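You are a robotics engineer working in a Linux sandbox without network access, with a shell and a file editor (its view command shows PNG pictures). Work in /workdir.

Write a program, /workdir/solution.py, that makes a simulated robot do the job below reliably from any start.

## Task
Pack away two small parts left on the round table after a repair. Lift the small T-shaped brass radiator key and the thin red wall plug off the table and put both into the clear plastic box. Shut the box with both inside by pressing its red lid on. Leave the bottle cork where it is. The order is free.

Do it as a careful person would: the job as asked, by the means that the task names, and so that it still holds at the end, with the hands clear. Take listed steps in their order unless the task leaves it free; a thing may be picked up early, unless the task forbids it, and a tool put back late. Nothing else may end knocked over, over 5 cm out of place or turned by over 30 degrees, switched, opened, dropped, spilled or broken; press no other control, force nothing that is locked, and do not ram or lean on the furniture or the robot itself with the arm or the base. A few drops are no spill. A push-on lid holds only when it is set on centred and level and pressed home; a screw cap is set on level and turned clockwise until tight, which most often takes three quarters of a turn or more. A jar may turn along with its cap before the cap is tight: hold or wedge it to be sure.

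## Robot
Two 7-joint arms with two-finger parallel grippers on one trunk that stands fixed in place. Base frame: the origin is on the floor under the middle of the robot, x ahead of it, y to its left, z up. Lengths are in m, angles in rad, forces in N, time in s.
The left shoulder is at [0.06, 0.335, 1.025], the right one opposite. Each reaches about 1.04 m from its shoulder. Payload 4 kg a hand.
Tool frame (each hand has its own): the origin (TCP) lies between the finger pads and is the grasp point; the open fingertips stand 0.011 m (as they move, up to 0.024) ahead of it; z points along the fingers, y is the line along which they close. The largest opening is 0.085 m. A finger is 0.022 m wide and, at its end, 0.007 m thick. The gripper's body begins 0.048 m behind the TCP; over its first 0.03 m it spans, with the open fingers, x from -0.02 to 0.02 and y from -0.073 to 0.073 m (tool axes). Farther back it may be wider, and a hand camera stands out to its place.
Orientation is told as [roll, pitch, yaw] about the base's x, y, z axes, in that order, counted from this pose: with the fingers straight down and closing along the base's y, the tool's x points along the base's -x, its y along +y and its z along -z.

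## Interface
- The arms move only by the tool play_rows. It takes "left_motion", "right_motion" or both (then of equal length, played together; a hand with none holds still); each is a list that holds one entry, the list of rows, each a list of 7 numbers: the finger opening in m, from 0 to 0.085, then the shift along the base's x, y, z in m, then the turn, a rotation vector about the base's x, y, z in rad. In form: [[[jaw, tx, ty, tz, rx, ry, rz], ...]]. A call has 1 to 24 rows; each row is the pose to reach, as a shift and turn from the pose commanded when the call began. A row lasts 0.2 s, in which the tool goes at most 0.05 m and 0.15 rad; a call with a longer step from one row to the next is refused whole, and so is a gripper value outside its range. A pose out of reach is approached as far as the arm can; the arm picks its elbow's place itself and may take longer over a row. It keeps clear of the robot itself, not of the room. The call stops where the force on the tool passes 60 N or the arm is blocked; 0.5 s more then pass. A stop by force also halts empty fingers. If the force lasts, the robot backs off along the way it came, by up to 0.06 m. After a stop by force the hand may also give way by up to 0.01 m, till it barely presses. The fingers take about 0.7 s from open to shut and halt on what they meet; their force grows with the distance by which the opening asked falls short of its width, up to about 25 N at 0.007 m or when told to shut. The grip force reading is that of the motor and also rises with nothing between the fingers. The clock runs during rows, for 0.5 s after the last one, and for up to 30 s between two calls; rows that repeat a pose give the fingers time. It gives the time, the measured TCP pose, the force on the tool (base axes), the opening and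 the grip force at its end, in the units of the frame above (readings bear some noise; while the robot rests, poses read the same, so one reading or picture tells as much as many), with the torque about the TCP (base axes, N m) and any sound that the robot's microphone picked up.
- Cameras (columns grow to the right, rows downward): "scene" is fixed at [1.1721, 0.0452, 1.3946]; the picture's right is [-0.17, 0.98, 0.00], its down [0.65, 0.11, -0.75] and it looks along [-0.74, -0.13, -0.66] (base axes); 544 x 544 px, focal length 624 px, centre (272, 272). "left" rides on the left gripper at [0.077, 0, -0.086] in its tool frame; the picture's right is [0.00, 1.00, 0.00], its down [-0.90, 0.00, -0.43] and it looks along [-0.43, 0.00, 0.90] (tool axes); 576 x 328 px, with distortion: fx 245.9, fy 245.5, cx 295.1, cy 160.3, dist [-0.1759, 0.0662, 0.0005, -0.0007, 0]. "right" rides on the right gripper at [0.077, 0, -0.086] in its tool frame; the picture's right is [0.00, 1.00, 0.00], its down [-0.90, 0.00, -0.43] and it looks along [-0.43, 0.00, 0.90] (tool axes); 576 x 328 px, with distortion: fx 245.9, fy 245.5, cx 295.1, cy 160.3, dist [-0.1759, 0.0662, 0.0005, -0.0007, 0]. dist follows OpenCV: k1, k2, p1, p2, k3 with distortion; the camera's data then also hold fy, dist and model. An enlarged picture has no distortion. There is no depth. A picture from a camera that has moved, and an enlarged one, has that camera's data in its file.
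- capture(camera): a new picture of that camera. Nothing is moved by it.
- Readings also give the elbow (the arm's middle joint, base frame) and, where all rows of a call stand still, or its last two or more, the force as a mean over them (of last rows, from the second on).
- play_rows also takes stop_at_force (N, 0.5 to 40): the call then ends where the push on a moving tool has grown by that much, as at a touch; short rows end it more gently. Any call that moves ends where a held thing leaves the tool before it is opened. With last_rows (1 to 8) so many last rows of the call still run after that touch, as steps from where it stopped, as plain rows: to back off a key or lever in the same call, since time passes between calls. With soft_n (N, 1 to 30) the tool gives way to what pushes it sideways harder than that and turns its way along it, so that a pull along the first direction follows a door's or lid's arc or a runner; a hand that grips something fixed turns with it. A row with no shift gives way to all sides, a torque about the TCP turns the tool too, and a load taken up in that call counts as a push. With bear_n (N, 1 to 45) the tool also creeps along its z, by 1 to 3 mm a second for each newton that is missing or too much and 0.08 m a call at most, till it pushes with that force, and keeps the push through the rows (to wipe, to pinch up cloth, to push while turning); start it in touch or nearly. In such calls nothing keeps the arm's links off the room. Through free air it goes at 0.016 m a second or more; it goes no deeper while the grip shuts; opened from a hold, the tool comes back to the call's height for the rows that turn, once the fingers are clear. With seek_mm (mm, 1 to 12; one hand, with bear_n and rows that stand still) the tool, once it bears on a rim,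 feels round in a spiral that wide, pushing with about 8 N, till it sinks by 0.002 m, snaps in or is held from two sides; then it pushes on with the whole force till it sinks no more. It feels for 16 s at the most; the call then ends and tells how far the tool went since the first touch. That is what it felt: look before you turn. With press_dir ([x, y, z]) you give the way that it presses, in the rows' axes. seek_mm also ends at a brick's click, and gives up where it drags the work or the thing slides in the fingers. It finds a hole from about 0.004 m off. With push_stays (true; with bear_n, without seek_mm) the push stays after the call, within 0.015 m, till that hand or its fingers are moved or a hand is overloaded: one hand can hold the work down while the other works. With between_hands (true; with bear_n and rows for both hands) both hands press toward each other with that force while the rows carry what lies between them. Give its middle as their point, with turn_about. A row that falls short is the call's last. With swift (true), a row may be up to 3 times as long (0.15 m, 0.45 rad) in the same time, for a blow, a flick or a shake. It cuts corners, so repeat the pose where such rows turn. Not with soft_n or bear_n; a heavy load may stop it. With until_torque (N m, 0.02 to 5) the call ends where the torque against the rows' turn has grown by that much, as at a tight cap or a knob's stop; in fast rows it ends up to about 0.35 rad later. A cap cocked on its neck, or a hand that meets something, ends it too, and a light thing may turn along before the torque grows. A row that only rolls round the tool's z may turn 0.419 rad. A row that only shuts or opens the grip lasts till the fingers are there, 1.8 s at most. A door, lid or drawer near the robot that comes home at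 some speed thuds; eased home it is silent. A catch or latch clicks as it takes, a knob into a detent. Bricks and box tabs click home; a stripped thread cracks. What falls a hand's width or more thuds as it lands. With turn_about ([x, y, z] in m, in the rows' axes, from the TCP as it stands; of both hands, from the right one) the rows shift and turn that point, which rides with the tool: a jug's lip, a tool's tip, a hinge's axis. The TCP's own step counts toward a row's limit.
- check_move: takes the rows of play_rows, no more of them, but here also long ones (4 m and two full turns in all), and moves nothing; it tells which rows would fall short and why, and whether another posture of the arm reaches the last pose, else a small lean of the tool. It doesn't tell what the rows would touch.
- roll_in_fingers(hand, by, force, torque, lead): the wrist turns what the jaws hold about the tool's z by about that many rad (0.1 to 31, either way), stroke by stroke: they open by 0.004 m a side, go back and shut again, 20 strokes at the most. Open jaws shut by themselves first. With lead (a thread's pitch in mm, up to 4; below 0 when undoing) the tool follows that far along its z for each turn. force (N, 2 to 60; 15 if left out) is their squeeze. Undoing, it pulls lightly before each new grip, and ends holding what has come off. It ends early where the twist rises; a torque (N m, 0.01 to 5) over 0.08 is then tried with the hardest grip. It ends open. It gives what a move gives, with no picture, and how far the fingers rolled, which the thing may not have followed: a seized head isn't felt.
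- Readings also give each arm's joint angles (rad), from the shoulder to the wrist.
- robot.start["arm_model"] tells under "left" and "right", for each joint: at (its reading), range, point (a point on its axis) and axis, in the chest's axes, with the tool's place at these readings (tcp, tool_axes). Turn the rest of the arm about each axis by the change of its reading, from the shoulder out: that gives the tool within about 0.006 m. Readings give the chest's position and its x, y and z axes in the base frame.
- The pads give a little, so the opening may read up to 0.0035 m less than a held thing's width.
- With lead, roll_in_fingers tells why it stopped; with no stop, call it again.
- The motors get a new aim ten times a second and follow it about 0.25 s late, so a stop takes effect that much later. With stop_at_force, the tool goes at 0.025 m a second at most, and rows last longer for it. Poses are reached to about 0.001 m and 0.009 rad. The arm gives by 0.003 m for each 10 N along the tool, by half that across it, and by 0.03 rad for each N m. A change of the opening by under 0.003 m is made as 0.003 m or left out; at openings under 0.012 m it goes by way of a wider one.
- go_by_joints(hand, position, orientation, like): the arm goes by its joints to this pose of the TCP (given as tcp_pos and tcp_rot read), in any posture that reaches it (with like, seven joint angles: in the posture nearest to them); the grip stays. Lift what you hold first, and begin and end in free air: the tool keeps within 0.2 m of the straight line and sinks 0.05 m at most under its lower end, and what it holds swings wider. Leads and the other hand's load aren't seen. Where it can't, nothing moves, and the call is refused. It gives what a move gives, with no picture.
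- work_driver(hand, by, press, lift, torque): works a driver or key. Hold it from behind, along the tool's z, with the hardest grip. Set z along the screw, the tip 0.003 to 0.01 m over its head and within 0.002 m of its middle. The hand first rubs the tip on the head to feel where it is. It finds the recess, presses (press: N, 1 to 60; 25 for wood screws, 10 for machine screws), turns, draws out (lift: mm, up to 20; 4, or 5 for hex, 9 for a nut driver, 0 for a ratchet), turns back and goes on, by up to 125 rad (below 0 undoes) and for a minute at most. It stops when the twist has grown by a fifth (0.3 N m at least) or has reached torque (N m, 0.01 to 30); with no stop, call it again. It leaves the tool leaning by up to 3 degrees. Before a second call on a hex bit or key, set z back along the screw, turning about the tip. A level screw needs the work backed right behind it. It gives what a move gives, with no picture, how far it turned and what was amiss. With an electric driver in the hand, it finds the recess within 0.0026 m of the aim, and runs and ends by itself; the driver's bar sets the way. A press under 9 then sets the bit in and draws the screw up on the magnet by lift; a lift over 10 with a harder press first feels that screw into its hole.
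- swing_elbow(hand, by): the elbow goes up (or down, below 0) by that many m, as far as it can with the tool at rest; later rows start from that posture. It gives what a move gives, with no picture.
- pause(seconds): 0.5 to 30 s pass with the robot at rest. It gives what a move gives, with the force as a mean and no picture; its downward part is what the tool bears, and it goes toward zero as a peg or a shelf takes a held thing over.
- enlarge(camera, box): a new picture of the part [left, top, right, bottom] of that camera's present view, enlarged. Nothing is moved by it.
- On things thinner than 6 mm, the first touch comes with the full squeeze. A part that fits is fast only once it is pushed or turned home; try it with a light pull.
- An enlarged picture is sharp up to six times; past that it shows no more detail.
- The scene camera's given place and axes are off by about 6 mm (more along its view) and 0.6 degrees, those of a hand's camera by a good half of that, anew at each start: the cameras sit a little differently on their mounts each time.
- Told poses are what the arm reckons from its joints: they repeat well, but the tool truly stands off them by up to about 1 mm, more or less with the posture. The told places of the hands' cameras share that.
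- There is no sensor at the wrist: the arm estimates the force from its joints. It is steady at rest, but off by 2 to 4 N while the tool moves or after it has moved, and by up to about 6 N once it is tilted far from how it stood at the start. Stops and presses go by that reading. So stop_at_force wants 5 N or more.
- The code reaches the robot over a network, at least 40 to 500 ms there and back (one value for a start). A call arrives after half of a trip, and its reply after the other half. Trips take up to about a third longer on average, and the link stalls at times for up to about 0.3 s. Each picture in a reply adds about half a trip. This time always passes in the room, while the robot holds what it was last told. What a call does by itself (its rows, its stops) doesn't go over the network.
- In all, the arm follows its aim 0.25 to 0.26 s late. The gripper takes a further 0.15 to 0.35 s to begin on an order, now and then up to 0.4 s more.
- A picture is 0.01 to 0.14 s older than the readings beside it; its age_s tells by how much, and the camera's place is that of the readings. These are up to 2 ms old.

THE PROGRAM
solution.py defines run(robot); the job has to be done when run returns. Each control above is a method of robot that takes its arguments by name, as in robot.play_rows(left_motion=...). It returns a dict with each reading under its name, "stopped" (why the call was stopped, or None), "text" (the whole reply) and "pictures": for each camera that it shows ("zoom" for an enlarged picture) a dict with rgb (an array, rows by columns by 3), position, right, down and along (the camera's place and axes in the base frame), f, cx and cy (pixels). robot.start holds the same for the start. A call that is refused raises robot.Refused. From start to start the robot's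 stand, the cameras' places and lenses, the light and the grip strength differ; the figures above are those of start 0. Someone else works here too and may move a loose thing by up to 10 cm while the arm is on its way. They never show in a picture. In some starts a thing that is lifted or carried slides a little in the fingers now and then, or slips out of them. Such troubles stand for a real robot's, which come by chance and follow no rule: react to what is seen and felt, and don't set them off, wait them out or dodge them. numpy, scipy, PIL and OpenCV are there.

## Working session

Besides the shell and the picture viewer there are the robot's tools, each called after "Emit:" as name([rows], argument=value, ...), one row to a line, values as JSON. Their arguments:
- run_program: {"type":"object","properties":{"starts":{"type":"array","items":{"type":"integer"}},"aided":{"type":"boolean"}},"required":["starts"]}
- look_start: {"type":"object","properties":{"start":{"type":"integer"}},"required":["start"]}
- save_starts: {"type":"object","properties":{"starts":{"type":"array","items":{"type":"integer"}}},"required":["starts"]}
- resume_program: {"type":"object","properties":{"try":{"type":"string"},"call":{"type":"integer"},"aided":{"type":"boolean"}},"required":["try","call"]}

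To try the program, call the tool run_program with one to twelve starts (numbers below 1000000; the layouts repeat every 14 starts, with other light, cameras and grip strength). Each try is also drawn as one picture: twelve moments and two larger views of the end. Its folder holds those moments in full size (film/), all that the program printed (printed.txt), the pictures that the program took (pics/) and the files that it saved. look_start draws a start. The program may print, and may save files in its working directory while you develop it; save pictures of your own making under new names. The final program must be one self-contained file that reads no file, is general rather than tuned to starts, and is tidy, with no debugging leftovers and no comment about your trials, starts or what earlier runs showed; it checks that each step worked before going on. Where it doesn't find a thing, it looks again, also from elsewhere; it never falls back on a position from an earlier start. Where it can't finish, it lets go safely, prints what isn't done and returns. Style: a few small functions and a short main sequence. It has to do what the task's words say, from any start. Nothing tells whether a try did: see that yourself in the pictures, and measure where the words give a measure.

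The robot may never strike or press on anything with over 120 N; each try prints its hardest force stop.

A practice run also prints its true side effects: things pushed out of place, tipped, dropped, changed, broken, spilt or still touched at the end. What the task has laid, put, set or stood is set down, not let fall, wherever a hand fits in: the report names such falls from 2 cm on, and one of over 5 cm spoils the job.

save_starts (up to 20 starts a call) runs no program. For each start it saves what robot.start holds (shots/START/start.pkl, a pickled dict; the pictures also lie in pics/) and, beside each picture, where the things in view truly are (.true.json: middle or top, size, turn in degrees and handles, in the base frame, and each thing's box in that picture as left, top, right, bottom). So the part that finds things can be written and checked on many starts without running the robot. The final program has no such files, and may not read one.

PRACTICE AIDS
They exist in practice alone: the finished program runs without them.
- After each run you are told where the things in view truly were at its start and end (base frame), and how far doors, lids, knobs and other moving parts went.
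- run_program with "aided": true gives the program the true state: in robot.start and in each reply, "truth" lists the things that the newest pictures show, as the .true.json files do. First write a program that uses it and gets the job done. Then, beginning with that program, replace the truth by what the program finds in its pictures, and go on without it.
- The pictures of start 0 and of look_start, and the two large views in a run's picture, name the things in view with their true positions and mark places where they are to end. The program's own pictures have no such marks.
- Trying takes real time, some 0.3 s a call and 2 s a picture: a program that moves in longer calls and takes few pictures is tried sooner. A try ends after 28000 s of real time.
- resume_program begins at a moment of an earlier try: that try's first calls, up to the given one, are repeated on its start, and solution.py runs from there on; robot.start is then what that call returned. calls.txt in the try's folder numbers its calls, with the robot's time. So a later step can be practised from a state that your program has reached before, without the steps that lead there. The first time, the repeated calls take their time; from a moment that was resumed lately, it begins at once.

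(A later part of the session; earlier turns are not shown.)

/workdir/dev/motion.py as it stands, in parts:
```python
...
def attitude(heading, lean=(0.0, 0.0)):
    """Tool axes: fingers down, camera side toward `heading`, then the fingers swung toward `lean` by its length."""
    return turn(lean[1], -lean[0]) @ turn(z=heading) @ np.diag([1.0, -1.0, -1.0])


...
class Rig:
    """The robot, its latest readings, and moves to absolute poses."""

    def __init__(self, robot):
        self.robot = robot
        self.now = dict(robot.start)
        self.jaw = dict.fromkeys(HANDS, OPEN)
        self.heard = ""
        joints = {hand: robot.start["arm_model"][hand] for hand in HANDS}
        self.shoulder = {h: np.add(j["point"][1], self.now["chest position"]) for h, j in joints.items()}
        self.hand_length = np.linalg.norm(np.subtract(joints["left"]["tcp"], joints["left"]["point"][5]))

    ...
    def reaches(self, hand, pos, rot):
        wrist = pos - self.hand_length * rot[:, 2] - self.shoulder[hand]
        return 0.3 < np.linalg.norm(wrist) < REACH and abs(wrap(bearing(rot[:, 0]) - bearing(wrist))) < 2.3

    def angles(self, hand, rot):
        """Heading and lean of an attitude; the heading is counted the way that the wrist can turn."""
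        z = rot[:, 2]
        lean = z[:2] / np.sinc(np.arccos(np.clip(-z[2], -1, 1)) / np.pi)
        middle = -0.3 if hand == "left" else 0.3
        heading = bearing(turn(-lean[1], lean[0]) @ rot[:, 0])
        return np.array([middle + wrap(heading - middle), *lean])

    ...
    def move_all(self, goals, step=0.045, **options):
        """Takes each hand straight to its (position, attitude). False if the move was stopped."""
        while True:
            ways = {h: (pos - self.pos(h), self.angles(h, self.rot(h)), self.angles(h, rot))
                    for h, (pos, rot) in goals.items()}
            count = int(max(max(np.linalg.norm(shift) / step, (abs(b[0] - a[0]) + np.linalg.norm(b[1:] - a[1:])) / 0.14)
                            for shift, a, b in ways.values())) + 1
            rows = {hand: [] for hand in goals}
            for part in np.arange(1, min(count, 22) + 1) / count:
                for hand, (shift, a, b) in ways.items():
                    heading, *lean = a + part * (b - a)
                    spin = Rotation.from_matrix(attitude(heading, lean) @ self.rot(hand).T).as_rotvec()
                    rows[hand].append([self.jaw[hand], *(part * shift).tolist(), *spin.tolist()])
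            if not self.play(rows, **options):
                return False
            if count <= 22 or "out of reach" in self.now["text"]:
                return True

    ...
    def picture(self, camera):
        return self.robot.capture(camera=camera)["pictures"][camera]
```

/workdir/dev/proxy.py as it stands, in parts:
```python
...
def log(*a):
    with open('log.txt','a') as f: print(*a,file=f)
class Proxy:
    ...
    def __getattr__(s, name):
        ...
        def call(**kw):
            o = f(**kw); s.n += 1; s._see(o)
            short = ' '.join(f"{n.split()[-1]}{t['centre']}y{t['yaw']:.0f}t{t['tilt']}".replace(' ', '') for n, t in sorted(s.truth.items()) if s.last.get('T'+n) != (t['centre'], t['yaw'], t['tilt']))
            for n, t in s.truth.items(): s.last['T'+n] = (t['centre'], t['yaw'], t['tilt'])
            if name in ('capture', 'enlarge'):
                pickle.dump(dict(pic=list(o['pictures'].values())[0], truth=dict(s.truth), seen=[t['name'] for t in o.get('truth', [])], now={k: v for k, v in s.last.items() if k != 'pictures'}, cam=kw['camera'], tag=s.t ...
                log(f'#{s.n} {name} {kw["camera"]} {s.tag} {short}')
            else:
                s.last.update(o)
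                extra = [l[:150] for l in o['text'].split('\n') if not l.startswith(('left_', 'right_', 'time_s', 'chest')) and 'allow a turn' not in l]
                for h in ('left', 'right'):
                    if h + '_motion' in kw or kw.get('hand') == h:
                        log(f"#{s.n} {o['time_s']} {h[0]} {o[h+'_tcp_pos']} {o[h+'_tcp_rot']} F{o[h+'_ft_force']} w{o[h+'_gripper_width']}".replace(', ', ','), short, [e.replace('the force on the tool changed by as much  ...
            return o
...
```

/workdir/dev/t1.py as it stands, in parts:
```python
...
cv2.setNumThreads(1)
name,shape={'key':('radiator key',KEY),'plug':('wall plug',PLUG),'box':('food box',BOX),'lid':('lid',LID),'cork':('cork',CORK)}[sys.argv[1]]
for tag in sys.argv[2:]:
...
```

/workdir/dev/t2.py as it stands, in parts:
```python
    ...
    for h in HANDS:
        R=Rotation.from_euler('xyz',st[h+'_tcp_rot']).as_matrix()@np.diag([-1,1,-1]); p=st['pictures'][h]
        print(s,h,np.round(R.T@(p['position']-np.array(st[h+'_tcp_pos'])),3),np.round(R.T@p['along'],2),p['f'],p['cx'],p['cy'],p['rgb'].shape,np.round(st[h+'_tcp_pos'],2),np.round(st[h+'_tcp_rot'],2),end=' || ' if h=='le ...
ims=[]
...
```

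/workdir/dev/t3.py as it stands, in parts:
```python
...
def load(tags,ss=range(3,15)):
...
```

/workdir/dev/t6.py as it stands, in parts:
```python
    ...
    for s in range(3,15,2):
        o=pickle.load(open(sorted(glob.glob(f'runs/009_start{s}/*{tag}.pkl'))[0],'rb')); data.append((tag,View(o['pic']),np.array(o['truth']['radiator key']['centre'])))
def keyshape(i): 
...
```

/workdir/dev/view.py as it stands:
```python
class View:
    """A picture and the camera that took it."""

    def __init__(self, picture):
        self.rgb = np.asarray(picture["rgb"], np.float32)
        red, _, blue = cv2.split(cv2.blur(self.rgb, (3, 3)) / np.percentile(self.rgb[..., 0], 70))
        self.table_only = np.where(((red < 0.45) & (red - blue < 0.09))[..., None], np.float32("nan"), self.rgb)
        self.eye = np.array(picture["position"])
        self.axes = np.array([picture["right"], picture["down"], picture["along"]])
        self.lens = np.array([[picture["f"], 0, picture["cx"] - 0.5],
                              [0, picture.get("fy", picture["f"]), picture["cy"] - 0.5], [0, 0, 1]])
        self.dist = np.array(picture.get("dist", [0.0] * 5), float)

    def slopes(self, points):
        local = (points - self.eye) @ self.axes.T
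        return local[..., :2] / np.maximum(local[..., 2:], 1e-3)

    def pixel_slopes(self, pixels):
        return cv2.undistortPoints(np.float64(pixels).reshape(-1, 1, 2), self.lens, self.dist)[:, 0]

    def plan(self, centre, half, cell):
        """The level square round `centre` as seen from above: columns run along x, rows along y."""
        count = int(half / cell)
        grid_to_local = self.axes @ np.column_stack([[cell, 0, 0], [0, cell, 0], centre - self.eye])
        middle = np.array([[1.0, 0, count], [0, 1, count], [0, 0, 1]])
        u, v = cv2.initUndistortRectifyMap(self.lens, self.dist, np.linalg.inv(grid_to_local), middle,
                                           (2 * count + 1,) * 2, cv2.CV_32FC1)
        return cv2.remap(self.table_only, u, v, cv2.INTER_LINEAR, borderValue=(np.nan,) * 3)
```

```bash
cd /workdir && cat > dev/main.py <<'EOF'
"""Puts the radiator key and the wall plug into the plastic box and presses its red lid on."""
from collections import namedtuple
from itertools import product

import cv2
import numpy as np
from scipy.ndimage import map_coordinates
from scipy.optimize import least_squares, minimize
from scipy.spatial import ConvexHull
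from scipy.spatial.transform import Rotation

HANDS = ("left", "right")
UP = np.array([0.0, 0.0, 1.0])
OPEN = 0.085
FINGERTIP = 0.024        # ahead of the TCP
REACH = 0.712            # from shoulder to wrist
SIGHT = 0.29             # between the fingers and a line of sight that clears them
LOOK_FROM = 0.30
CARRY = 0.115            # height of the TCP over the table while it travels
HOVER = 0.022            # the last stretch, which is covered by touch
LID_RESTS = 0.013        # height of the lid's middle as it lies on the table
SKIRT = 0.008            # how far the lid reaches down over the rim
TRIES = 8

Shape = namedtuple("Shape", "name outline height cue turns cell least")
Thing = namedtuple("Thing", "pos rot score", defaults=[1.0])
Grasp = namedtuple("Grasp", "hand pos rot jaw")


class Setback(Exception):
    """A step did not come out as it should."""


def expect(condition, otherwise):
    if not condition:
        raise Setback(otherwise)


# Geometry. Flat outlines are arrays of complex numbers, counterclockwise.

def turn(x=0.0, y=0.0, z=0.0):
    return Rotation.from_rotvec([x, y, z]).as_matrix()


def level(angle, length=1.0):
    return length * np.array([np.cos(angle), np.sin(angle), 0.0])


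def bearing(v):
    return np.arctan2(v[1], v[0])


def apart(a, b):
    return np.linalg.norm((a - b)[:2])


def tilt(rot):
    return np.arccos(min(abs(rot[2, 2]), 1.0))


def wrap(angle, period=2 * np.pi):
    return (angle + period / 2) % period - period / 2


def attitude(heading, lean):
    """Tool axes: fingers down, camera side toward `heading`, then the fingers swung toward `lean` by its length."""
    return turn(lean[1], -lean[0]) @ turn(z=heading) @ np.diag([1.0, -1.0, -1.0])


def tcp_over(point, rot):
    """Where the TCP is when the lowest part of the fingertips stands on a point."""
    return point - 0.01 * rot[:, 2] + (FINGERTIP - 0.01) * UP


def rounded(length, width, radius):
    centres = (length / 2 - radius) * np.array([1, -1, -1, 1]) + (width / 2 - radius) * np.array([1j, 1j, -1j, -1j])
    return np.concatenate([centre + radius * 1j ** (k + np.linspace(0, 1, 9)) for k, centre in enumerate(centres)])


def trace(outline, spacing):
    """Evenly spaced points along an outline, and its outward normals there."""
    closed = np.r_[outline, outline[0]]
    way = np.r_[0, np.cumsum(abs(np.diff(closed)))]
    points = np.interp(np.arange(0, way[-1], spacing), way, closed)
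    return points, -1j * np.exp(1j * np.angle(np.gradient(points)))


def stack(outline, heights):
    return np.array([[p.real, p.imag, z] for z in heights for p in outline])


def placed(points, thing):
    return points @ thing.rot.T + thing.pos


def hand_gap(grasp, points):
    """The least room between the gripper, which widens behind its fingertips, and some points."""
    x, y, z = ((points - grasp.pos) @ grasp.rot).T
    back = FINGERTIP - z
    half_x = np.interp(back, [0.036, 0.058], [0.011, 0.02])
    half_y = np.interp(back, [0, 0.036, 0.058, 0.1], [0.008, 0.016, 0.04, 0.058]) + grasp.jaw / 2
    return np.max([abs(x) - half_x, abs(y) - half_y, -back], axis=0).min()


# Seeing

def redness(rgb):
    """Above 0 on red things, about 0 on grey ones, below 0 on wood."""
    r, g, b = cv2.split(rgb)
    return ((r - g) - 0.7 * (r - b)) / (r + 20)


def paleness(rgb):
    r, _, b = cv2.split(np.log(rgb + 10))
    return 1.3 * b - r


KEY = Shape("radiator key", np.array([22 + 3.3j, 2 + 3.3j, 2 + 13.3j, -10 + 13.3j, -10 - 13.3j, 2 - 13.3j, 2 - 3.3j,
                                      22 - 3.3j]) / 1000, 0.004, None, range(0, 360, 10), 0.0012, 0.5)
PLUG = Shape("wall plug", rounded(0.035, 0.007, 0.003), 0.004, lambda rgb: np.maximum(redness(rgb), -0.04),
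             range(0, 180, 10), 0.0015, 0.68)
BOX = Shape("box", rounded(0.162, 0.09, 0.026), 0.061, paleness, range(-88, 92, 4), 0.003, 0.76)
BOX_WALLS = stack(np.r_[trace(BOX.outline, 0.004)[0], trace(rounded(0.152, 0.08, 0.021), 0.004)[0]],
                  np.linspace(0, BOX.height, 7))
LID_BODY = np.r_[stack(trace(rounded(0.171, 0.0988, 0.03), 0.004)[0], [-0.0085, 0.007]),
                 stack(trace(rounded(0.168, 0.0958, 0.0285), 0.004)[0], [0.0085])]


class View:
    """A picture and the camera that took it."""

    def __init__(self, picture):
        self.rgb = np.asarray(picture["rgb"], np.float32)
        self.eye = np.array(picture["position"])
        self.axes = np.array([picture["right"], picture["down"], picture["along"]])
        self.lens = np.array([[picture["f"], 0, picture["cx"] - 0.5],
                              [0, picture.get("fy", picture["f"]), picture["cy"] - 0.5], [0, 0, 1]])
        self.dist = np.array(picture.get("dist", [0] * 5), float)

    def to_slopes(self, points):
        local = (points - self.eye) @ self.axes.T
        return local[:, :2] / np.maximum(local[:, 2:], 0.001)

    def undistort(self, pixels):
        return cv2.undistortPoints(np.float64(pixels).reshape(-1, 1, 2), self.lens, self.dist)[:, 0]

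    def table_top(self):
        """The picture with the black gripper and all that lies beyond the table blanked out."""
        smooth = cv2.blur(self.rgb, (3, 3))
        top = np.zeros(smooth.shape[:2], np.uint8)
        for wood in patches(redness(smooth) < -0.07)[:1]:
            cv2.fillConvexPoly(top, cv2.convexHull(wood), 1)
        r, _, b = cv2.split(smooth / np.percentile(smooth[..., 0], 70))
        blank = (top == 0) | ((r < 0.45) & (r - b < 0.09))
        return np.where(blank[..., None], np.float32("nan"), self.rgb)

    def plan(self, centre, half, cell):
        """The level square round `centre` as seen from above: columns run along x, rows along y."""
        count = int(half / cell)
        to_camera = self.axes @ np.column_stack([[cell, 0, 0], [0, cell, 0], centre - self.eye])
        grid = np.array([[1.0, 0, count], [0, 1, count], [0, 0, 1]])
        u, v = cv2.initUndistortRectifyMap(self.lens, self.dist, np.linalg.inv(to_camera), grid,
                                           (2 * count + 1,) * 2, cv2.CV_32FC1)
        return cv2.remap(self.table_top(), u, v, cv2.INTER_LINEAR, borderValue=(np.nan,) * 3)


def patches(mask):
    """The borders of a mask's patches, the largest first."""
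    mask = cv2.morphologyEx(np.uint8(mask), cv2.MORPH_OPEN, np.ones((3, 3)))
    borders = cv2.findContours(mask, cv2.RETR_EXTERNAL, cv2.CHAIN_APPROX_NONE)[0]
    return sorted((b for b in borders if cv2.contourArea(b) > 60), key=cv2.contourArea, reverse=True)


def gradient(image):
    return np.nan_to_num(cv2.Sobel(image, -1, 1, 0) + 1j * cv2.Sobel(image, -1, 0, 1)) / 8


def edges(rgb, cue):
    """Edge normals of strength up to 1: toward less of the cue or, with no cue, of any contrast at twice the angle."""
    rise = gradient(cv2.GaussianBlur(cue(rgb) if cue else np.log(rgb + 10), (0, 0), 0.8))
    if cue:
        return -rise / np.hypot(abs(rise), 0.02)
    return (rise ** 2).sum(-1) / ((abs(rise) ** 2).sum(-1) + 0.05 ** 2)


def stencil(shape, yaw):
    """The edges that a shape shows at a turn, as weights on a plan's cells."""
    points, normals = trace(shape.outline * np.exp(1j * yaw) / shape.cell, 0.25)
    half = int(abs(shape.outline).max() / shape.cell) + 2
    sheet = np.zeros((2 * half + 1,) * 2, complex)
    cells = np.rint([points.imag, points.real]).astype(int) + half
    np.add.at(sheet, tuple(cells), normals ** (1 if shape.cue else 2) / len(points))
    return sheet


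def match(view, shape, centre, radius):
    """The best fit of a shape near a point on the table. A score of 1 or more is a sure one."""
    def two_channels(image):
        return np.float32(np.dstack([image.real, image.imag]))

    plan = view.plan(centre + shape.height * UP, radius + abs(shape.outline).max() + 3 * shape.cell, shape.cell)
    field, yaws = two_channels(edges(plan, shape.cue)), np.radians(shape.turns)
    scores = np.array([cv2.matchTemplate(field, two_channels(stencil(shape, yaw)), cv2.TM_CCORR) for yaw in yaws])
    k, row, column = np.unravel_index(scores.argmax(), scores.shape)
    shift = shape.cell * np.array([column - scores.shape[2] // 2, row - scores.shape[1] // 2, 0])
    return Thing(centre + shift, turn(z=yaws[k]), scores.max() / shape.least)


def match_box(view, centre, radius):
    """The box, fitted closely to its rim. The rim's apparent size tells its height."""
    rough, cell = match(view, BOX, centre, radius), 0.001
    rim, yaw = rough.pos + BOX.height * UP, bearing(rough.rot[:, 0])
    field = edges(view.plan(rim, 0.11, cell), BOX.cue)
    points, normals = trace(BOX.outline / cell, 2)

    def misfit(x):
        spin = np.exp(1j * (yaw + x[2] / 100))
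        at = points * spin * (1 + x[3] / 100) + complex(x[0], x[1]) + len(field) // 2 * (1 + 1j)
        return -(map_coordinates(field, [at.imag, at.real], order=1) / (normals * spin)).real.mean()

    x = minimize(misfit, np.zeros(4), method="Nelder-Mead", options={"initial_simplex": 2 * np.eye(5, 4) - 0.5}).x
    rim = view.eye + (rim + [x[0] * cell, x[1] * cell, 0] - view.eye) / (1 + x[3] / 100)
    return Thing(rim - BOX.height * UP, turn(z=yaw + x[2] / 100), rough.score)


def red_borders(view):
    """For each red patch, the largest first, the slopes of the rays along which it borders on wood."""
    red = cv2.GaussianBlur(redness(view.rgb), (0, 0), 0.8)
    high, low = cv2.dilate(red, np.ones((5, 5))), cv2.erode(red, np.ones((5, 5)))
    to_edge = ((high + low) / 2 - red) / np.conj(gradient(red) + 1e-9)
    sharp = (low < -0.06) & (high > 0.04) & (abs(to_edge) < 1.5)
    borders = [patch[:, 0].T for patch in patches((red > 0.03) & (view.rgb[..., 0] - view.rgb[..., 1] > 22))]
    borders = [(u + 1j * v + to_edge[v, u])[sharp[v, u]] for u, v in borders]
    return [view.undistort(np.c_[b.real, b.imag]) for b in borders if len(b) > 5]


def fit_lid(view, guess):
    """The lid's pose, fitted to its red silhouette. A score of 1 or more is a sure one."""
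    borders = red_borders(view)
    if not borders:
        return guess._replace(score=0.0)
    border = np.concatenate(borders)

    def pose(x):
        return Thing(guess.pos + x[:3] / 1000, turn(*x[3:] / 100) @ guess.rot)

    def silhouette(x):
        return ConvexHull(view.to_slopes(placed(LID_BODY, pose(x))))

    def misses(x):
        lines = silhouette(x).equations
        return (border @ lines[:, :2].T + lines[:, 2]).max(1) * view.lens[0, 0]

    x = np.full(6, 1.0)
    for pixels in (4, 1, 0.4):
        x = least_squares(misses, x, loss="cauchy", f_scale=pixels, max_nfev=30).x
    seen = np.sum(abs(misses(x)) < 0.8) / (silhouette(x).area * view.lens[0, 0])
    return pose(x)._replace(score=seen / 0.4)


def match_lid(view, centre):
    """The lid, wherever it is in view. Where the fit isn't sure, only the place of the largest red patch."""
    borders = red_borders(view)
    if not borders or len(borders[0]) < 80:
        return Thing(centre, np.eye(3), 0.0)
    rays = np.c_[borders[0], np.ones(len(borders[0]))] @ view.axes
    flat = view.eye + rays * (centre[2] - view.eye[2]) / np.minimum(rays[:, 2:], -0.1)
    middle, sides, angle = cv2.minAreaRect(np.float32(flat[:, :2]))
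    patch, yaw = np.r_[middle, centre[2]], wrap(np.radians(angle + 90 * (sides[1] > sides[0])), np.pi)
    pos = view.eye + (patch - view.eye) * np.ptp(LID_BODY[:, 0]) / max(sides)
    best = max((fit_lid(view, Thing(pos, turn(z=yaw) @ turn(roll))) for roll in (0, -0.5, 0.5)), key=lambda t: t.score)
    return best if best.score > 1.3 else Thing(patch, np.eye(3), 0.9)


# Moving

class Rig:
    """The robot, its latest readings, and moves to absolute poses."""

    def __init__(self, robot):
        self.robot = robot
        self.now = dict(robot.start)
        self.jaw = dict.fromkeys(HANDS, OPEN)
        self.sounds = []
        arms = robot.start["arm_model"]
        self.shoulder = {hand: np.add(arms[hand]["point"][1], self.now["chest position"]) for hand in HANDS}
        self.hand_length = np.linalg.norm(np.subtract(arms["left"]["tcp"], arms["left"]["point"][5]))
        self.camera = (robot.start["pictures"]["left"]["position"] - self.pos("left")) @ self.rot("left")

    def pos(self, hand):
        return np.array(self.now[hand + "_tcp_pos"])

    def rot(self, hand):
        return Rotation.from_euler("xyz", self.now[hand + "_tcp_rot"]).as_matrix() @ np.diag([-1.0, 1.0, -1.0])

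    def width(self, hand):
        return self.now[hand + "_gripper_width"]

    def holds(self, hand):
        return self.jaw[hand] == 0 and self.width(hand) > 0.003

    def strain(self, hand, pos, rot):
        """Grows as the arm stretches and the wrist twists; infinite out of reach."""
        wrist = pos - self.hand_length * rot[:, 2] - self.shoulder[hand]
        stretch, twist = np.linalg.norm(wrist), abs(wrap(bearing(rot[:, 0]) - bearing(wrist)))
        return stretch + 0.15 * twist if 0.3 < stretch < REACH and twist < 2.3 else np.inf

    def angles(self, hand, rot):
        """Heading and lean of an attitude; the heading is counted the way that the wrist can turn."""
        lean = rot[:2, 2] / np.sinc(tilt(rot) / np.pi)
        middle = -0.3 if hand == "left" else 0.3
        return np.array([middle + wrap(bearing(turn(-lean[1], lean[0]) @ rot[:, 0]) - middle), *lean])

    def play(self, hand, rows, **options):
        """False if the call was stopped."""
        self.now.update(self.robot.play_rows(**{hand + "_motion": [rows]}, **options))
        self.sounds += [line for line in self.now["text"].splitlines() if line.startswith("heard")]
        return not self.now["stopped"]

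    def follow(self, hand, poses, **options):
        here, facing = self.pos(hand), self.rot(hand)
        rows = [[self.jaw[hand], *(pos - here).tolist(), *Rotation.from_matrix(rot @ facing.T).as_rotvec().tolist()]
                for pos, rot in poses]
        return self.play(hand, rows, **options)

    def move(self, hand, pos, rot, step=0.04, **options):
        """Takes a hand straight to a pose. False if it was stopped."""
        here, first, last = self.pos(hand), self.angles(hand, self.rot(hand)), self.angles(hand, rot)
        swing = abs(last[0] - first[0]) + np.linalg.norm(last[1:] - first[1:])
        count = int(max(np.linalg.norm(pos - here) / step, swing / 0.13)) + 1
        way = np.linspace(np.r_[here, first], np.r_[pos, last], count + 1)[1:]
        poses = [(p[:3], attitude(p[3], p[4:])) for p in way]
        if not self.follow(hand, poses[:24], **options):
            return False
        return count <= 24 or "out of reach" in self.now["text"] or self.move(hand, pos, rot, step, **options)

    def touch(self, hand, pos, rot):
        """Moves gently toward a pose. True if something was met on the way."""
        return not self.move(hand, pos, rot, step=0.004, stop_at_force=6)

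    def rise_to(self, hand, height, step=0.02):
        for _ in range(3):
            if self.pos(hand)[2] < height - 0.005:
                self.move(hand, np.r_[self.pos(hand)[:2], height], self.rot(hand), step)

    def grip(self, hand, jaw):
        self.jaw[hand] = float(min(jaw, OPEN))
        self.play(hand, [[self.jaw[hand], 0, 0, 0, 0, 0, 0]] * 2)

    def park(self, hand):
        pos = self.shoulder[hand] + [0.4, 0, 0]
        if np.linalg.norm(self.pos(hand) - pos) > 0.02:
            self.move(hand, pos, attitude(0, (0.5, 0)))

    def view(self, camera):
        return View(self.robot.capture(camera=camera)["pictures"][camera])


# The job

class Job:
    """The steps of the job, and where the things were last seen."""

    def __init__(self, robot):
        self.rig = Rig(robot)
        self.table = min(self.rig.pos(hand)[2] for hand in HANDS) - 0.2
        self.last_seen = {}
        self.box = self.box_in_scene = self.lid = self.lid_home = None
        self.way_back = None

    def on_table(self, point):
        return np.r_[point[:2], self.table]

    def take_turn(self, hand):
        self.rig.park("left" if hand == "right" else "right")

    def look(self, point, hand, rot):
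        """A hand's view of a point on the table, from as nearly above it as the arm reaches."""
        hand = hand or ("left" if point[1] > 0 else "right")
        heading = bearing(point - self.rig.shoulder[hand])
        sight = self.rig.camera + LOOK_FROM * turn(y=-SIGHT)[:, 2]
        choices = [attitude(heading, level(heading, SIGHT + slant)) for slant in np.arange(0, 0.7, 0.05)]
        for rot in ([] if rot is None else [rot]) + choices:
            if self.rig.strain(hand, point - rot @ sight, rot) < np.inf:
                self.take_turn(hand)
                self.rig.jaw[hand] = OPEN
                self.rig.move(hand, point - rot @ sight, rot)
                return self.rig.view(hand)
        return None

    def find(self, name, locate, hand=None, rot=None):
        """Looks where a thing was last seen, then all over, until it shows clearly right under a camera."""
        spots = [np.array([x, y]) for x in (0.6, 0.8, 0.42) for y in (0.01, -0.27, 0.27)]
        for spot in ([self.last_seen[name]] if name in self.last_seen else []) + spots:
            for _ in range(3):
                view = self.look(self.on_table(spot), hand, rot)
                thing = view and locate(view, self.on_table(spot))
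                if not thing or thing.score < 0.8:
                    break
                if apart(thing.pos, self.on_table(spot)) > 0.05:
                    spot = thing.pos
                elif thing.score < 1:
                    break
                else:
                    self.last_seen[name] = thing.pos
                    return thing
        raise Setback(f"the {name} is not to be seen")

    def find_lid(self, hand=None):
        self.lid = self.find("lid", match_lid, hand)

    def find_box(self, hand=None, rot=None):
        self.box = self.find(BOX.name, lambda view, spot: match_box(view, spot, 0.35), hand, rot)
        self.table = self.box.pos[2]
        self.box_in_scene = match(self.rig.view("scene"), BOX, self.box.pos, 0.02)

    def check_box_stayed(self):
        now = match(self.rig.view("scene"), BOX, self.box.pos, 0.13)
        allowed = 0.008 if self.box_in_scene.score > 1 else 0.025
        expect(now.score < 1 or apart(now.pos, self.box_in_scene.pos) < allowed, "the box has moved")

    def choose(self, options, obstacles):
        """Of (grasp, drawback) pairs, the grasp that is within reach, has room and costs least."""
        def cost(option):
            grasp, drawback = option
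            strain = max(self.rig.strain(grasp.hand, grasp.pos + rise * UP, grasp.rot) for rise in (0, 0.09))
            return drawback + strain + 200 * max(0.009 - hand_gap(grasp, obstacles), 0)

        best = min(options, key=cost)
        expect(cost(best) < np.inf, "it is out of reach")
        return best[0]

    def hover(self, grasp):
        """Takes a hand over a grasp at carrying height."""
        self.take_turn(grasp.hand)
        height = max(self.table + CARRY, grasp.pos[2] + 2 * HOVER)
        self.rig.rise_to(grasp.hand, height)
        expect(self.rig.move(grasp.hand, np.r_[grasp.pos[:2], height], grasp.rot, step=0.03), "the hand was stopped")

    def lower(self, grasp):
        free = self.rig.move(grasp.hand, grasp.pos + HOVER * UP, grasp.rot, step=0.02, stop_at_force=10)
        expect(free, "the hand was stopped on its way down")

    def approach(self, grasp):
        """Brings empty fingers to just above a grasp and gives their camera's view from there."""
        self.rig.jaw[grasp.hand] = grasp.jaw
        self.hover(grasp)
        self.lower(grasp)
        return self.rig.view(grasp.hand)

    def land(self, grasp):
        expect(self.rig.touch(grasp.hand, grasp.pos - HOVER * UP, grasp.rot), "nothing was felt")

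    def seize(self, grasp):
        self.land(grasp)
        self.rig.grip(grasp.hand, 0)
        self.way_back = grasp
        self.rig.rise_to(grasp.hand, self.rig.pos(grasp.hand)[2] + 0.02, step=0.005)
        self.rig.rise_to(grasp.hand, self.table + CARRY)
        expect(self.rig.holds(grasp.hand), "the fingers are empty")

    def release(self, hand):
        self.rig.grip(hand, self.rig.width(hand) + 0.01)
        self.rig.rise_to(hand, self.rig.pos(hand)[2] + 0.02, step=0.005)

    def withdraw(self):
        """Sets what is still held back on the table and lifts the hands clear."""
        for hand in HANDS:
            self.rig.rise_to(hand, self.table + CARRY + 0.02)
            if self.rig.holds(hand) and self.way_back:
                _, pos, rot, _ = self.way_back
                self.rig.move(hand, np.r_[pos[:2], self.rig.pos(hand)[2]], rot, step=0.03)
                self.rig.touch(hand, pos - HOVER * UP, rot)
                self.release(hand)
                self.rig.rise_to(hand, self.table + CARRY + 0.02)

    def survey(self):
        """Finds the lid, whose known size tells the height of the table."""
        for hand in HANDS:
            self.rig.park(hand)
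        self.find_lid()
        self.table = self.lid.pos[2] - LID_RESTS
        self.lid_home = self.lid
        return True

    def part_grasps(self, shape, part):
        for hand, quarter, lean, sideways in product(HANDS, range(4), np.arange(-0.4, 0.75, 0.1), (0, -0.15, 0.15)):
            heading = bearing(part.rot[:, 0]) + quarter * np.pi / 2
            rot = attitude(heading, level(heading, lean) + level(heading + np.pi / 2, sideways))
            jaw = 2 * abs((shape.outline / 1j ** quarter).imag).max() + 0.023
            drawback = abs(lean) + 2 * abs(sideways) + 0.6 * (quarter % 2) + apart(self.box.pos, self.rig.shoulder[hand])
            yield Grasp(hand, tcp_over(part.pos, rot), rot, jaw), drawback

    def box_places(self, hand, end):
        """Poses that hold a part on the box's floor, the fingers closing along its length, best toward one end."""
        along, outward = self.box.rot[:, 0], bearing(self.box.pos - self.rig.shoulder[hand])
        for side, lean, shift in product((-1, 1), np.arange(0, 0.75, 0.05), np.arange(-0.05, 0.051, 0.005)):
            rot = attitude(bearing(along) + side * np.pi / 2, level(outward, lean))
            pos = tcp_over(self.box.pos + shift * along + 0.004 * UP, rot)
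            yield Grasp(hand, pos, rot, self.rig.width(hand) + 0.01), 2 * lean - 10 * end * shift

    def pack(self, shape, end):
        """One go at a part. True once it is seen to lie in the box."""
        self.find_box()
        part = self.find(shape.name, lambda view, spot: match(view, shape, spot, 0.3))
        if np.all(abs((part.pos - self.box.pos) @ self.box.rot)[:2] < [0.073, 0.037]):
            return True
        walls = placed(BOX_WALLS, self.box)
        grasp = self.choose(self.part_grasps(shape, part), np.r_[walls, placed(LID_BODY, self.lid)])
        close = match(self.approach(grasp), shape, part.pos, 0.012)
        expect(close.score > 0.9, f"the {shape.name} has moved")
        self.seize(grasp._replace(pos=grasp.pos + close.pos - part.pos))
        place = self.choose(self.box_places(grasp.hand, end), walls)
        self.hover(place)
        self.check_box_stayed()
        self.lower(place)
        self.land(place)
        expect(self.rig.holds(grasp.hand), f"the {shape.name} has slipped out")
        self.release(grasp.hand)
        self.last_seen[shape.name] = self.box.pos
        return False

    def seat_pose(self, lid):
        """Where the lid sits on the box, by the shorter turn."""
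        flip = np.pi * (lid.rot[:, 0] @ self.box.rot[:, 0] < 0)
        return Thing(self.box.pos + BOX.height * UP, self.box.rot @ turn(z=flip))

    def is_seated(self, lid):
        return abs(lid.pos[2] - self.table - BOX.height) < 0.0035 and tilt(lid.rot) < 0.045

    def lid_grasps(self, hand):
        """Pinches on the raised rim of a long side that the arm can also take to the box."""
        for side, heading, lean in product((-1, 1), (0, np.pi), np.arange(0.3, 0.75, 0.05)):
            rot = attitude(heading, level(heading, lean))
            pos = tcp_over(np.array([-0.005 * np.cos(heading), 0.042 * side, 0.005]), rot)
            seat = self.seat_pose(self.lid)
            strain = self.rig.strain(hand, placed(pos, seat) + 0.04 * UP, seat.rot @ rot)
            yield Grasp(hand, placed(pos, self.lid), self.lid.rot @ rot, 0.03), 3 * abs(lean - 0.45) + strain

    def held_lid(self, hand, in_hand):
        """Sees how the lid lies in the hand, in the tool's axes, starting from how it lay before."""
        expect(self.rig.holds(hand), "the lid has slipped out")
        tool = Thing(self.rig.pos(hand), self.rig.rot(hand))
        self.lid = fit_lid(self.rig.view(hand), Thing(placed(in_hand.pos, tool), tool.rot @ in_hand.rot))
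        expect(self.lid.score > 1, "the lid is not clearly seen")
        in_hand = Thing((self.lid.pos - tool.pos) @ tool.rot, tool.rot.T @ self.lid.rot)
        self.way_back = Grasp(hand, *carrying(in_hand, self.lid_home), 0)
        return in_hand

    def seat(self, hand, in_hand, seat, corner):
        """Hooks one corner of the lid over the rim, draws the box into it, and lowers the rest while still drawing."""
        def pose(x, y, z, slant):
            pivot = corner * [0.075, 0.038, 0]
            lean = turn(-FUNNEL['roll'] * corner[1] * slant, FUNNEL['pitch'] * corner[0] * slant)
            middle = corner * [x, y, z] / 1000 + pivot - lean @ pivot
            return carrying(in_hand, Thing(placed(middle, seat), seat.rot @ lean))

        def path(*keys):
            return [pose(*key) for a, b in zip(keys, keys[1:]) for key in np.linspace(a[:4], b[:4], b[4] + 1)[1:]]

        first, second = FUNNEL['first'], FUNNEL['second']
        expect(self.rig.move(hand, *pose(*first[0][:4]), step=0.01, stop_at_force=8), "the lid met something")
        expect(self.rig.follow(hand, path(*first), stop_at_force=6), "the lid met the rim")
        self.rig.follow(hand, path(*second), stop_at_force=6)

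    def put_lid_on(self, hand):
        lying = self.lid.pos[2] < self.table + 0.02
        grasp = self.choose(self.lid_grasps(hand), placed(BOX_WALLS, self.box))
        if lying:
            self.lid_home = self.lid
            self.find_box(hand, self.seat_pose(self.lid).rot @ self.lid.rot.T @ grasp.rot)
        lid = fit_lid(self.approach(grasp), self.lid)
        expect(lid.score > 1 and apart(lid.pos, self.lid.pos) < 0.008, "the lid has moved")
        grasp = grasp._replace(pos=grasp.pos + lid.pos - self.lid.pos)
        in_hand = Thing((lid.pos - grasp.pos) @ grasp.rot, grasp.rot.T @ lid.rot)
        self.seize(grasp)
        in_hand = self.held_lid(hand, in_hand)
        expect(lying, "the lid lay askew and goes back on the table first")
        self.check_box_stayed()
        seat = self.seat_pose(lid)
        corner = np.sign([lid.rot[2, 0], (grasp.pos - lid.pos) @ lid.rot[:, 1] * FUNNEL['side'], 1])
        pos, rot = carrying(in_hand, seat)
        self.rig.rise_to(hand, pos[2] + 0.033)
        expect(self.rig.move(hand, pos + 0.033 * UP, rot, step=0.02), "the hand was stopped")
        in_hand = self.held_lid(hand, in_hand)
        self.seat(hand, in_hand, seat, corner)
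        self.held_lid(hand, in_hand)
        expect(self.is_seated(self.lid), "the lid did not go over the rim")
        self.release(hand)
        self.last_seen["lid"] = self.lid.pos

    def press(self, hand):
        """Presses the middle of the seated lid, harder each time, until it snaps."""
        outward = bearing(self.lid.pos - self.rig.shoulder[hand])
        rots = [attitude(outward, level(outward, lean)) for lean in np.arange(0, 0.75, 0.05)]
        options = [(Grasp(hand, self.lid.pos + 0.005 * UP - FINGERTIP * rot[:, 2], rot, 0), 2 * tilt(rot)) for rot in rots]
        grasp = self.choose(options, self.box.pos[None])
        lid = fit_lid(self.approach(grasp), self.lid)
        expect(lid.score > 1 and apart(lid.pos, self.lid.pos) < 0.008, "the box has moved")
        self.land(grasp)
        for force in (20, 32, 45):
            if not self.has_snapped():
                self.rig.play(hand, [[0] * 7] * 10, bear_n=force, press_dir=[0, 0, -1])
        if not self.has_snapped():
            self.rig.move(hand, self.rig.pos(hand) - 0.015 * UP, grasp.rot, step=0.001, stop_at_force=8)
        self.rig.rise_to(hand, self.rig.pos(hand)[2] + 0.08)

    def has_snapped(self):
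        return any("snap" in sound for sound in self.rig.sounds)

    def shut(self):
        """One go at the lid. True once it has snapped and is seen to sit level on the box."""
        hand = "left" if self.box.pos[1] + self.lid_home.pos[1] > 0.1 else "right"
        self.find_lid(hand)
        if not self.is_seated(self.lid):
            self.rig.sounds.clear()
            self.put_lid_on(hand)
        elif self.has_snapped():
            return True
        else:
            self.press(hand)
        return False

    def persist(self, step, *args):
        """Repeats a step, each time from a fresh look, until it sees its work done."""
        for _ in range(TRIES):
            try:
                if step(*args):
                    return True
            except (Setback, self.rig.robot.Refused) as reason:
                print(f"Trying again: {reason}.")
            self.withdraw()
        return False


def carrying(in_hand, goal):
    """The pose of the tool that brings a held thing to a goal."""
    rot = goal.rot @ in_hand.rot.T
    return goal.pos - rot @ in_hand.pos, rot


FUNNEL = dict(side=1, roll=0.1, pitch=0.04, first=[(5, 5, 24, 1), (5, 5, 3, 1, 6)],
              second=[(5, 5, 3, 1), (5, -3, 3, 1, 4), (-3, -6, 3, 1, 4), (-7, -11, 3, 0, 10), (-8, -12.5, -6, 0, 6)])


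def run(robot):
    job = Job(robot)
    undone = [KEY.name, PLUG.name]
    if job.persist(job.survey):
        undone = [shape.name for shape, end in ((KEY, -1), (PLUG, 1)) if not job.persist(job.pack, shape, end)]
    shut = not undone and job.persist(job.shut)
    for hand in HANDS:
        job.rig.park(hand)
    for name in undone:
        print(f"Not done: the {name} is not in the box.")
    print("Both parts are in the box and its lid is on." if shut else "Not done: the box is not shut.")
EOF
cat > dev/t7.py <<'EOF'
exec(open('dev/main.py').read())
import pickle,glob,sys,time
cv2.setNumThreads(1)
def get(s,tag,i=0):
    fs=sorted(glob.glob(f'runs/009_start{s}/*{tag}.pkl'))
    if not fs: return None,None
    o=pickle.load(open(fs[i],'rb')); return View(o['pic']),o['truth']
def eul(R): return np.degrees(Rotation.from_matrix(R).as_euler('xyz'))
np.set_printoptions(precision=1,suppress=True,linewidth=200)
for s in range(3,15):
    v,T=get(s,'lid_top'); t0=time.time(); c=np.array(T['lid']['centre']); l=match_lid(v,np.r_[c[:2],0.87]); t1=time.time()
    out=f"{s:2d} lid {(l.pos-c)*1e3} {eul(l.rot)} {l.score:.2f} {t1-t0:.1f}s"
    for tag,i in (('lid_low',0),('right_lid_held',-1)):
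        v,T=get(s,tag,i); c=np.array(T['lid']['centre']); l2=fit_lid(v,Thing(c+[.004,-.004,.008],turn(.1,.05,.03))); out+=f" | {(l2.pos-c)*1e3} {eul(l2.rot)[:2]} {l2.score:.2f}"
    v,T=get(s,'right_in_box'); c=np.array(T['food box']['centre']); c[2]=0.75; b=match_box(v,c+[0.01,0.02,0],0.3)
    out+=f" | box {(b.pos-c)*1e3} {eul(b.rot)[2]-T['food box']['yaw']:.1f} {b.score:.2f} dz {(b.pos[2]-0.75-l.pos[2]+0.763)*1e3:.1f}"
    print(out)
EOF
python dev/t7.py
```

```text
 3 lid [ 0.7 -3.3  4.7] [-0.2 -3.7 -0.5] 2.13 0.2s | [ 1.  -2.7  5.4] [ 0.2 -3.1] 1.67 | [ 0.7 -2.5  5. ] [-1.   0.1] 1.53 | box [ 2.  -1.8  5.4] -0.1 1.30 dz 0.7
 4 lid [-2.5 -0.   4.9] [-0.2 -2.7 -0.2] 2.15 0.1s | [-3.9  0.1  4.3] [ 0.4 -2.9] 1.39 | [-3.9  0.3  4.1] [-0.1  0.5] 1.42 | box [-2.9 -1.8  4.9] -0.4 1.28 dz -0.0
 5 lid [ 1.  -1.7 -3.8] [ 0.1 -3.2 -0.3] 1.72 0.1s | [ 1.4 -1.  -3. ] [ 0.1 -3.1] 1.20 | [ 0.2 -0.4 -4. ] [-1.4 -0.3] 1.38 | box [ 2.4 -2.2 -3.9] -0.0 1.20 dz -0.1
 6 lid [-2.3  1.9 -5.2] [-0.1 -3.2 -0.5] 1.98 0.2s | [-0.4  2.1 -5.1] [ 0.9 -3. ] 1.31 | [-1.8  2.6 -5.9] [-0.5 -0.3] 1.22 | box [-2.4  1.  -5. ] -0.0 1.27 dz 0.2
 7 lid [-2.4 -2.4 -0.7] [-0.4 -3.5  0.4] 2.20 0.2s | [-2.7 -2.3 -1.8] [-0.2 -3.7] 1.49 | [-3.3 -1.9 -2.3] [-1.1 -0.4] 1.57 | box [ 0.  -3.5 -2.5] 0.0 1.23 dz -1.8
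 8 lid [ 2.1  0.5 -0.9] [ 0.3 -2.7 -0. ] 2.05 0.2s | [1.2 0.2 0.1] [ 0.3 -3.4] 1.57 | [ 0.8  0.5 -0.1] [-2.   2.5] 1.49 | box [ 1.2  0.6 -2.2] -0.0 1.15 dz -1.3
 9 lid [-1.  -0.4  6.4] [-0.5 -3.5  0.2] 2.07 0.2s | [-1.7 -0.7  7.6] [-0.1 -3.5] 1.53 | [-2.8 -0.4  7.4] [-1.  -0.2] 1.62 | box [-1.4 -0.7  7. ] 0.3 1.29 dz 0.5
10 lid [3.5 0.1 5.2] [ 0.1 -3.5 -0. ] 2.09 0.1s | [0.2 0.2 5. ] [ 0.3 -3.8] 1.21 | [0.4 0.5 5.2] [-0.5 -0.2] 1.37 | box [3.6 0.9 3.9] -0.4 1.24 dz -1.3
11 lid [ 2.1 -0.  -0. ] [-1.6 -3.6 -0.2] 1.80 0.2s | [ 1.7 -0.1  1. ] [ 0.7 -3.5] 1.39 | [ 0.3  1.  -0.1] [-0.9 -0.8] 1.38 | box [ 3.1  0.2 -0.8] -0.1 1.12 dz -0.8
12 lid [ 0.7 -2.3 -8.5] [-0.5 -3.2  0.4] 1.66 0.1s | [ 1.  -2.1 -8. ] [ 0.6 -2.7] 1.32 | [-1.1 -0.6 -8.2] [-3.6  3.1] 1.43 | box [ 3.1 -2.2 -8.5] 0.5 1.25 dz 0.0
13 lid [ 4.1 -2.7 -1.9] [-0.5 -3.3  0.1] 1.80 0.2s | [ 3.4 -1.8 -1.6] [ 0.  -3.1] 1.45 | [ 2.7 -0.3 -1.9] [-1.2 -0.7] 1.46 | box [ 4.  -0.5 -2.5] 0.0 1.25 dz -0.5
14 lid [ 1.6 -1.7  0.9] [ 0.3 -3.2  0.1] 2.01 0.2s | [ 1.6 -1.2  1.1] [ 0.6 -2.7] 1.45 | [ 0.5 -0.3  0.6] [-0.4 -0.5] 1.49 | box [ 2.6 -1.8 -0.2] -0.1 1.19 dz -1.1
```

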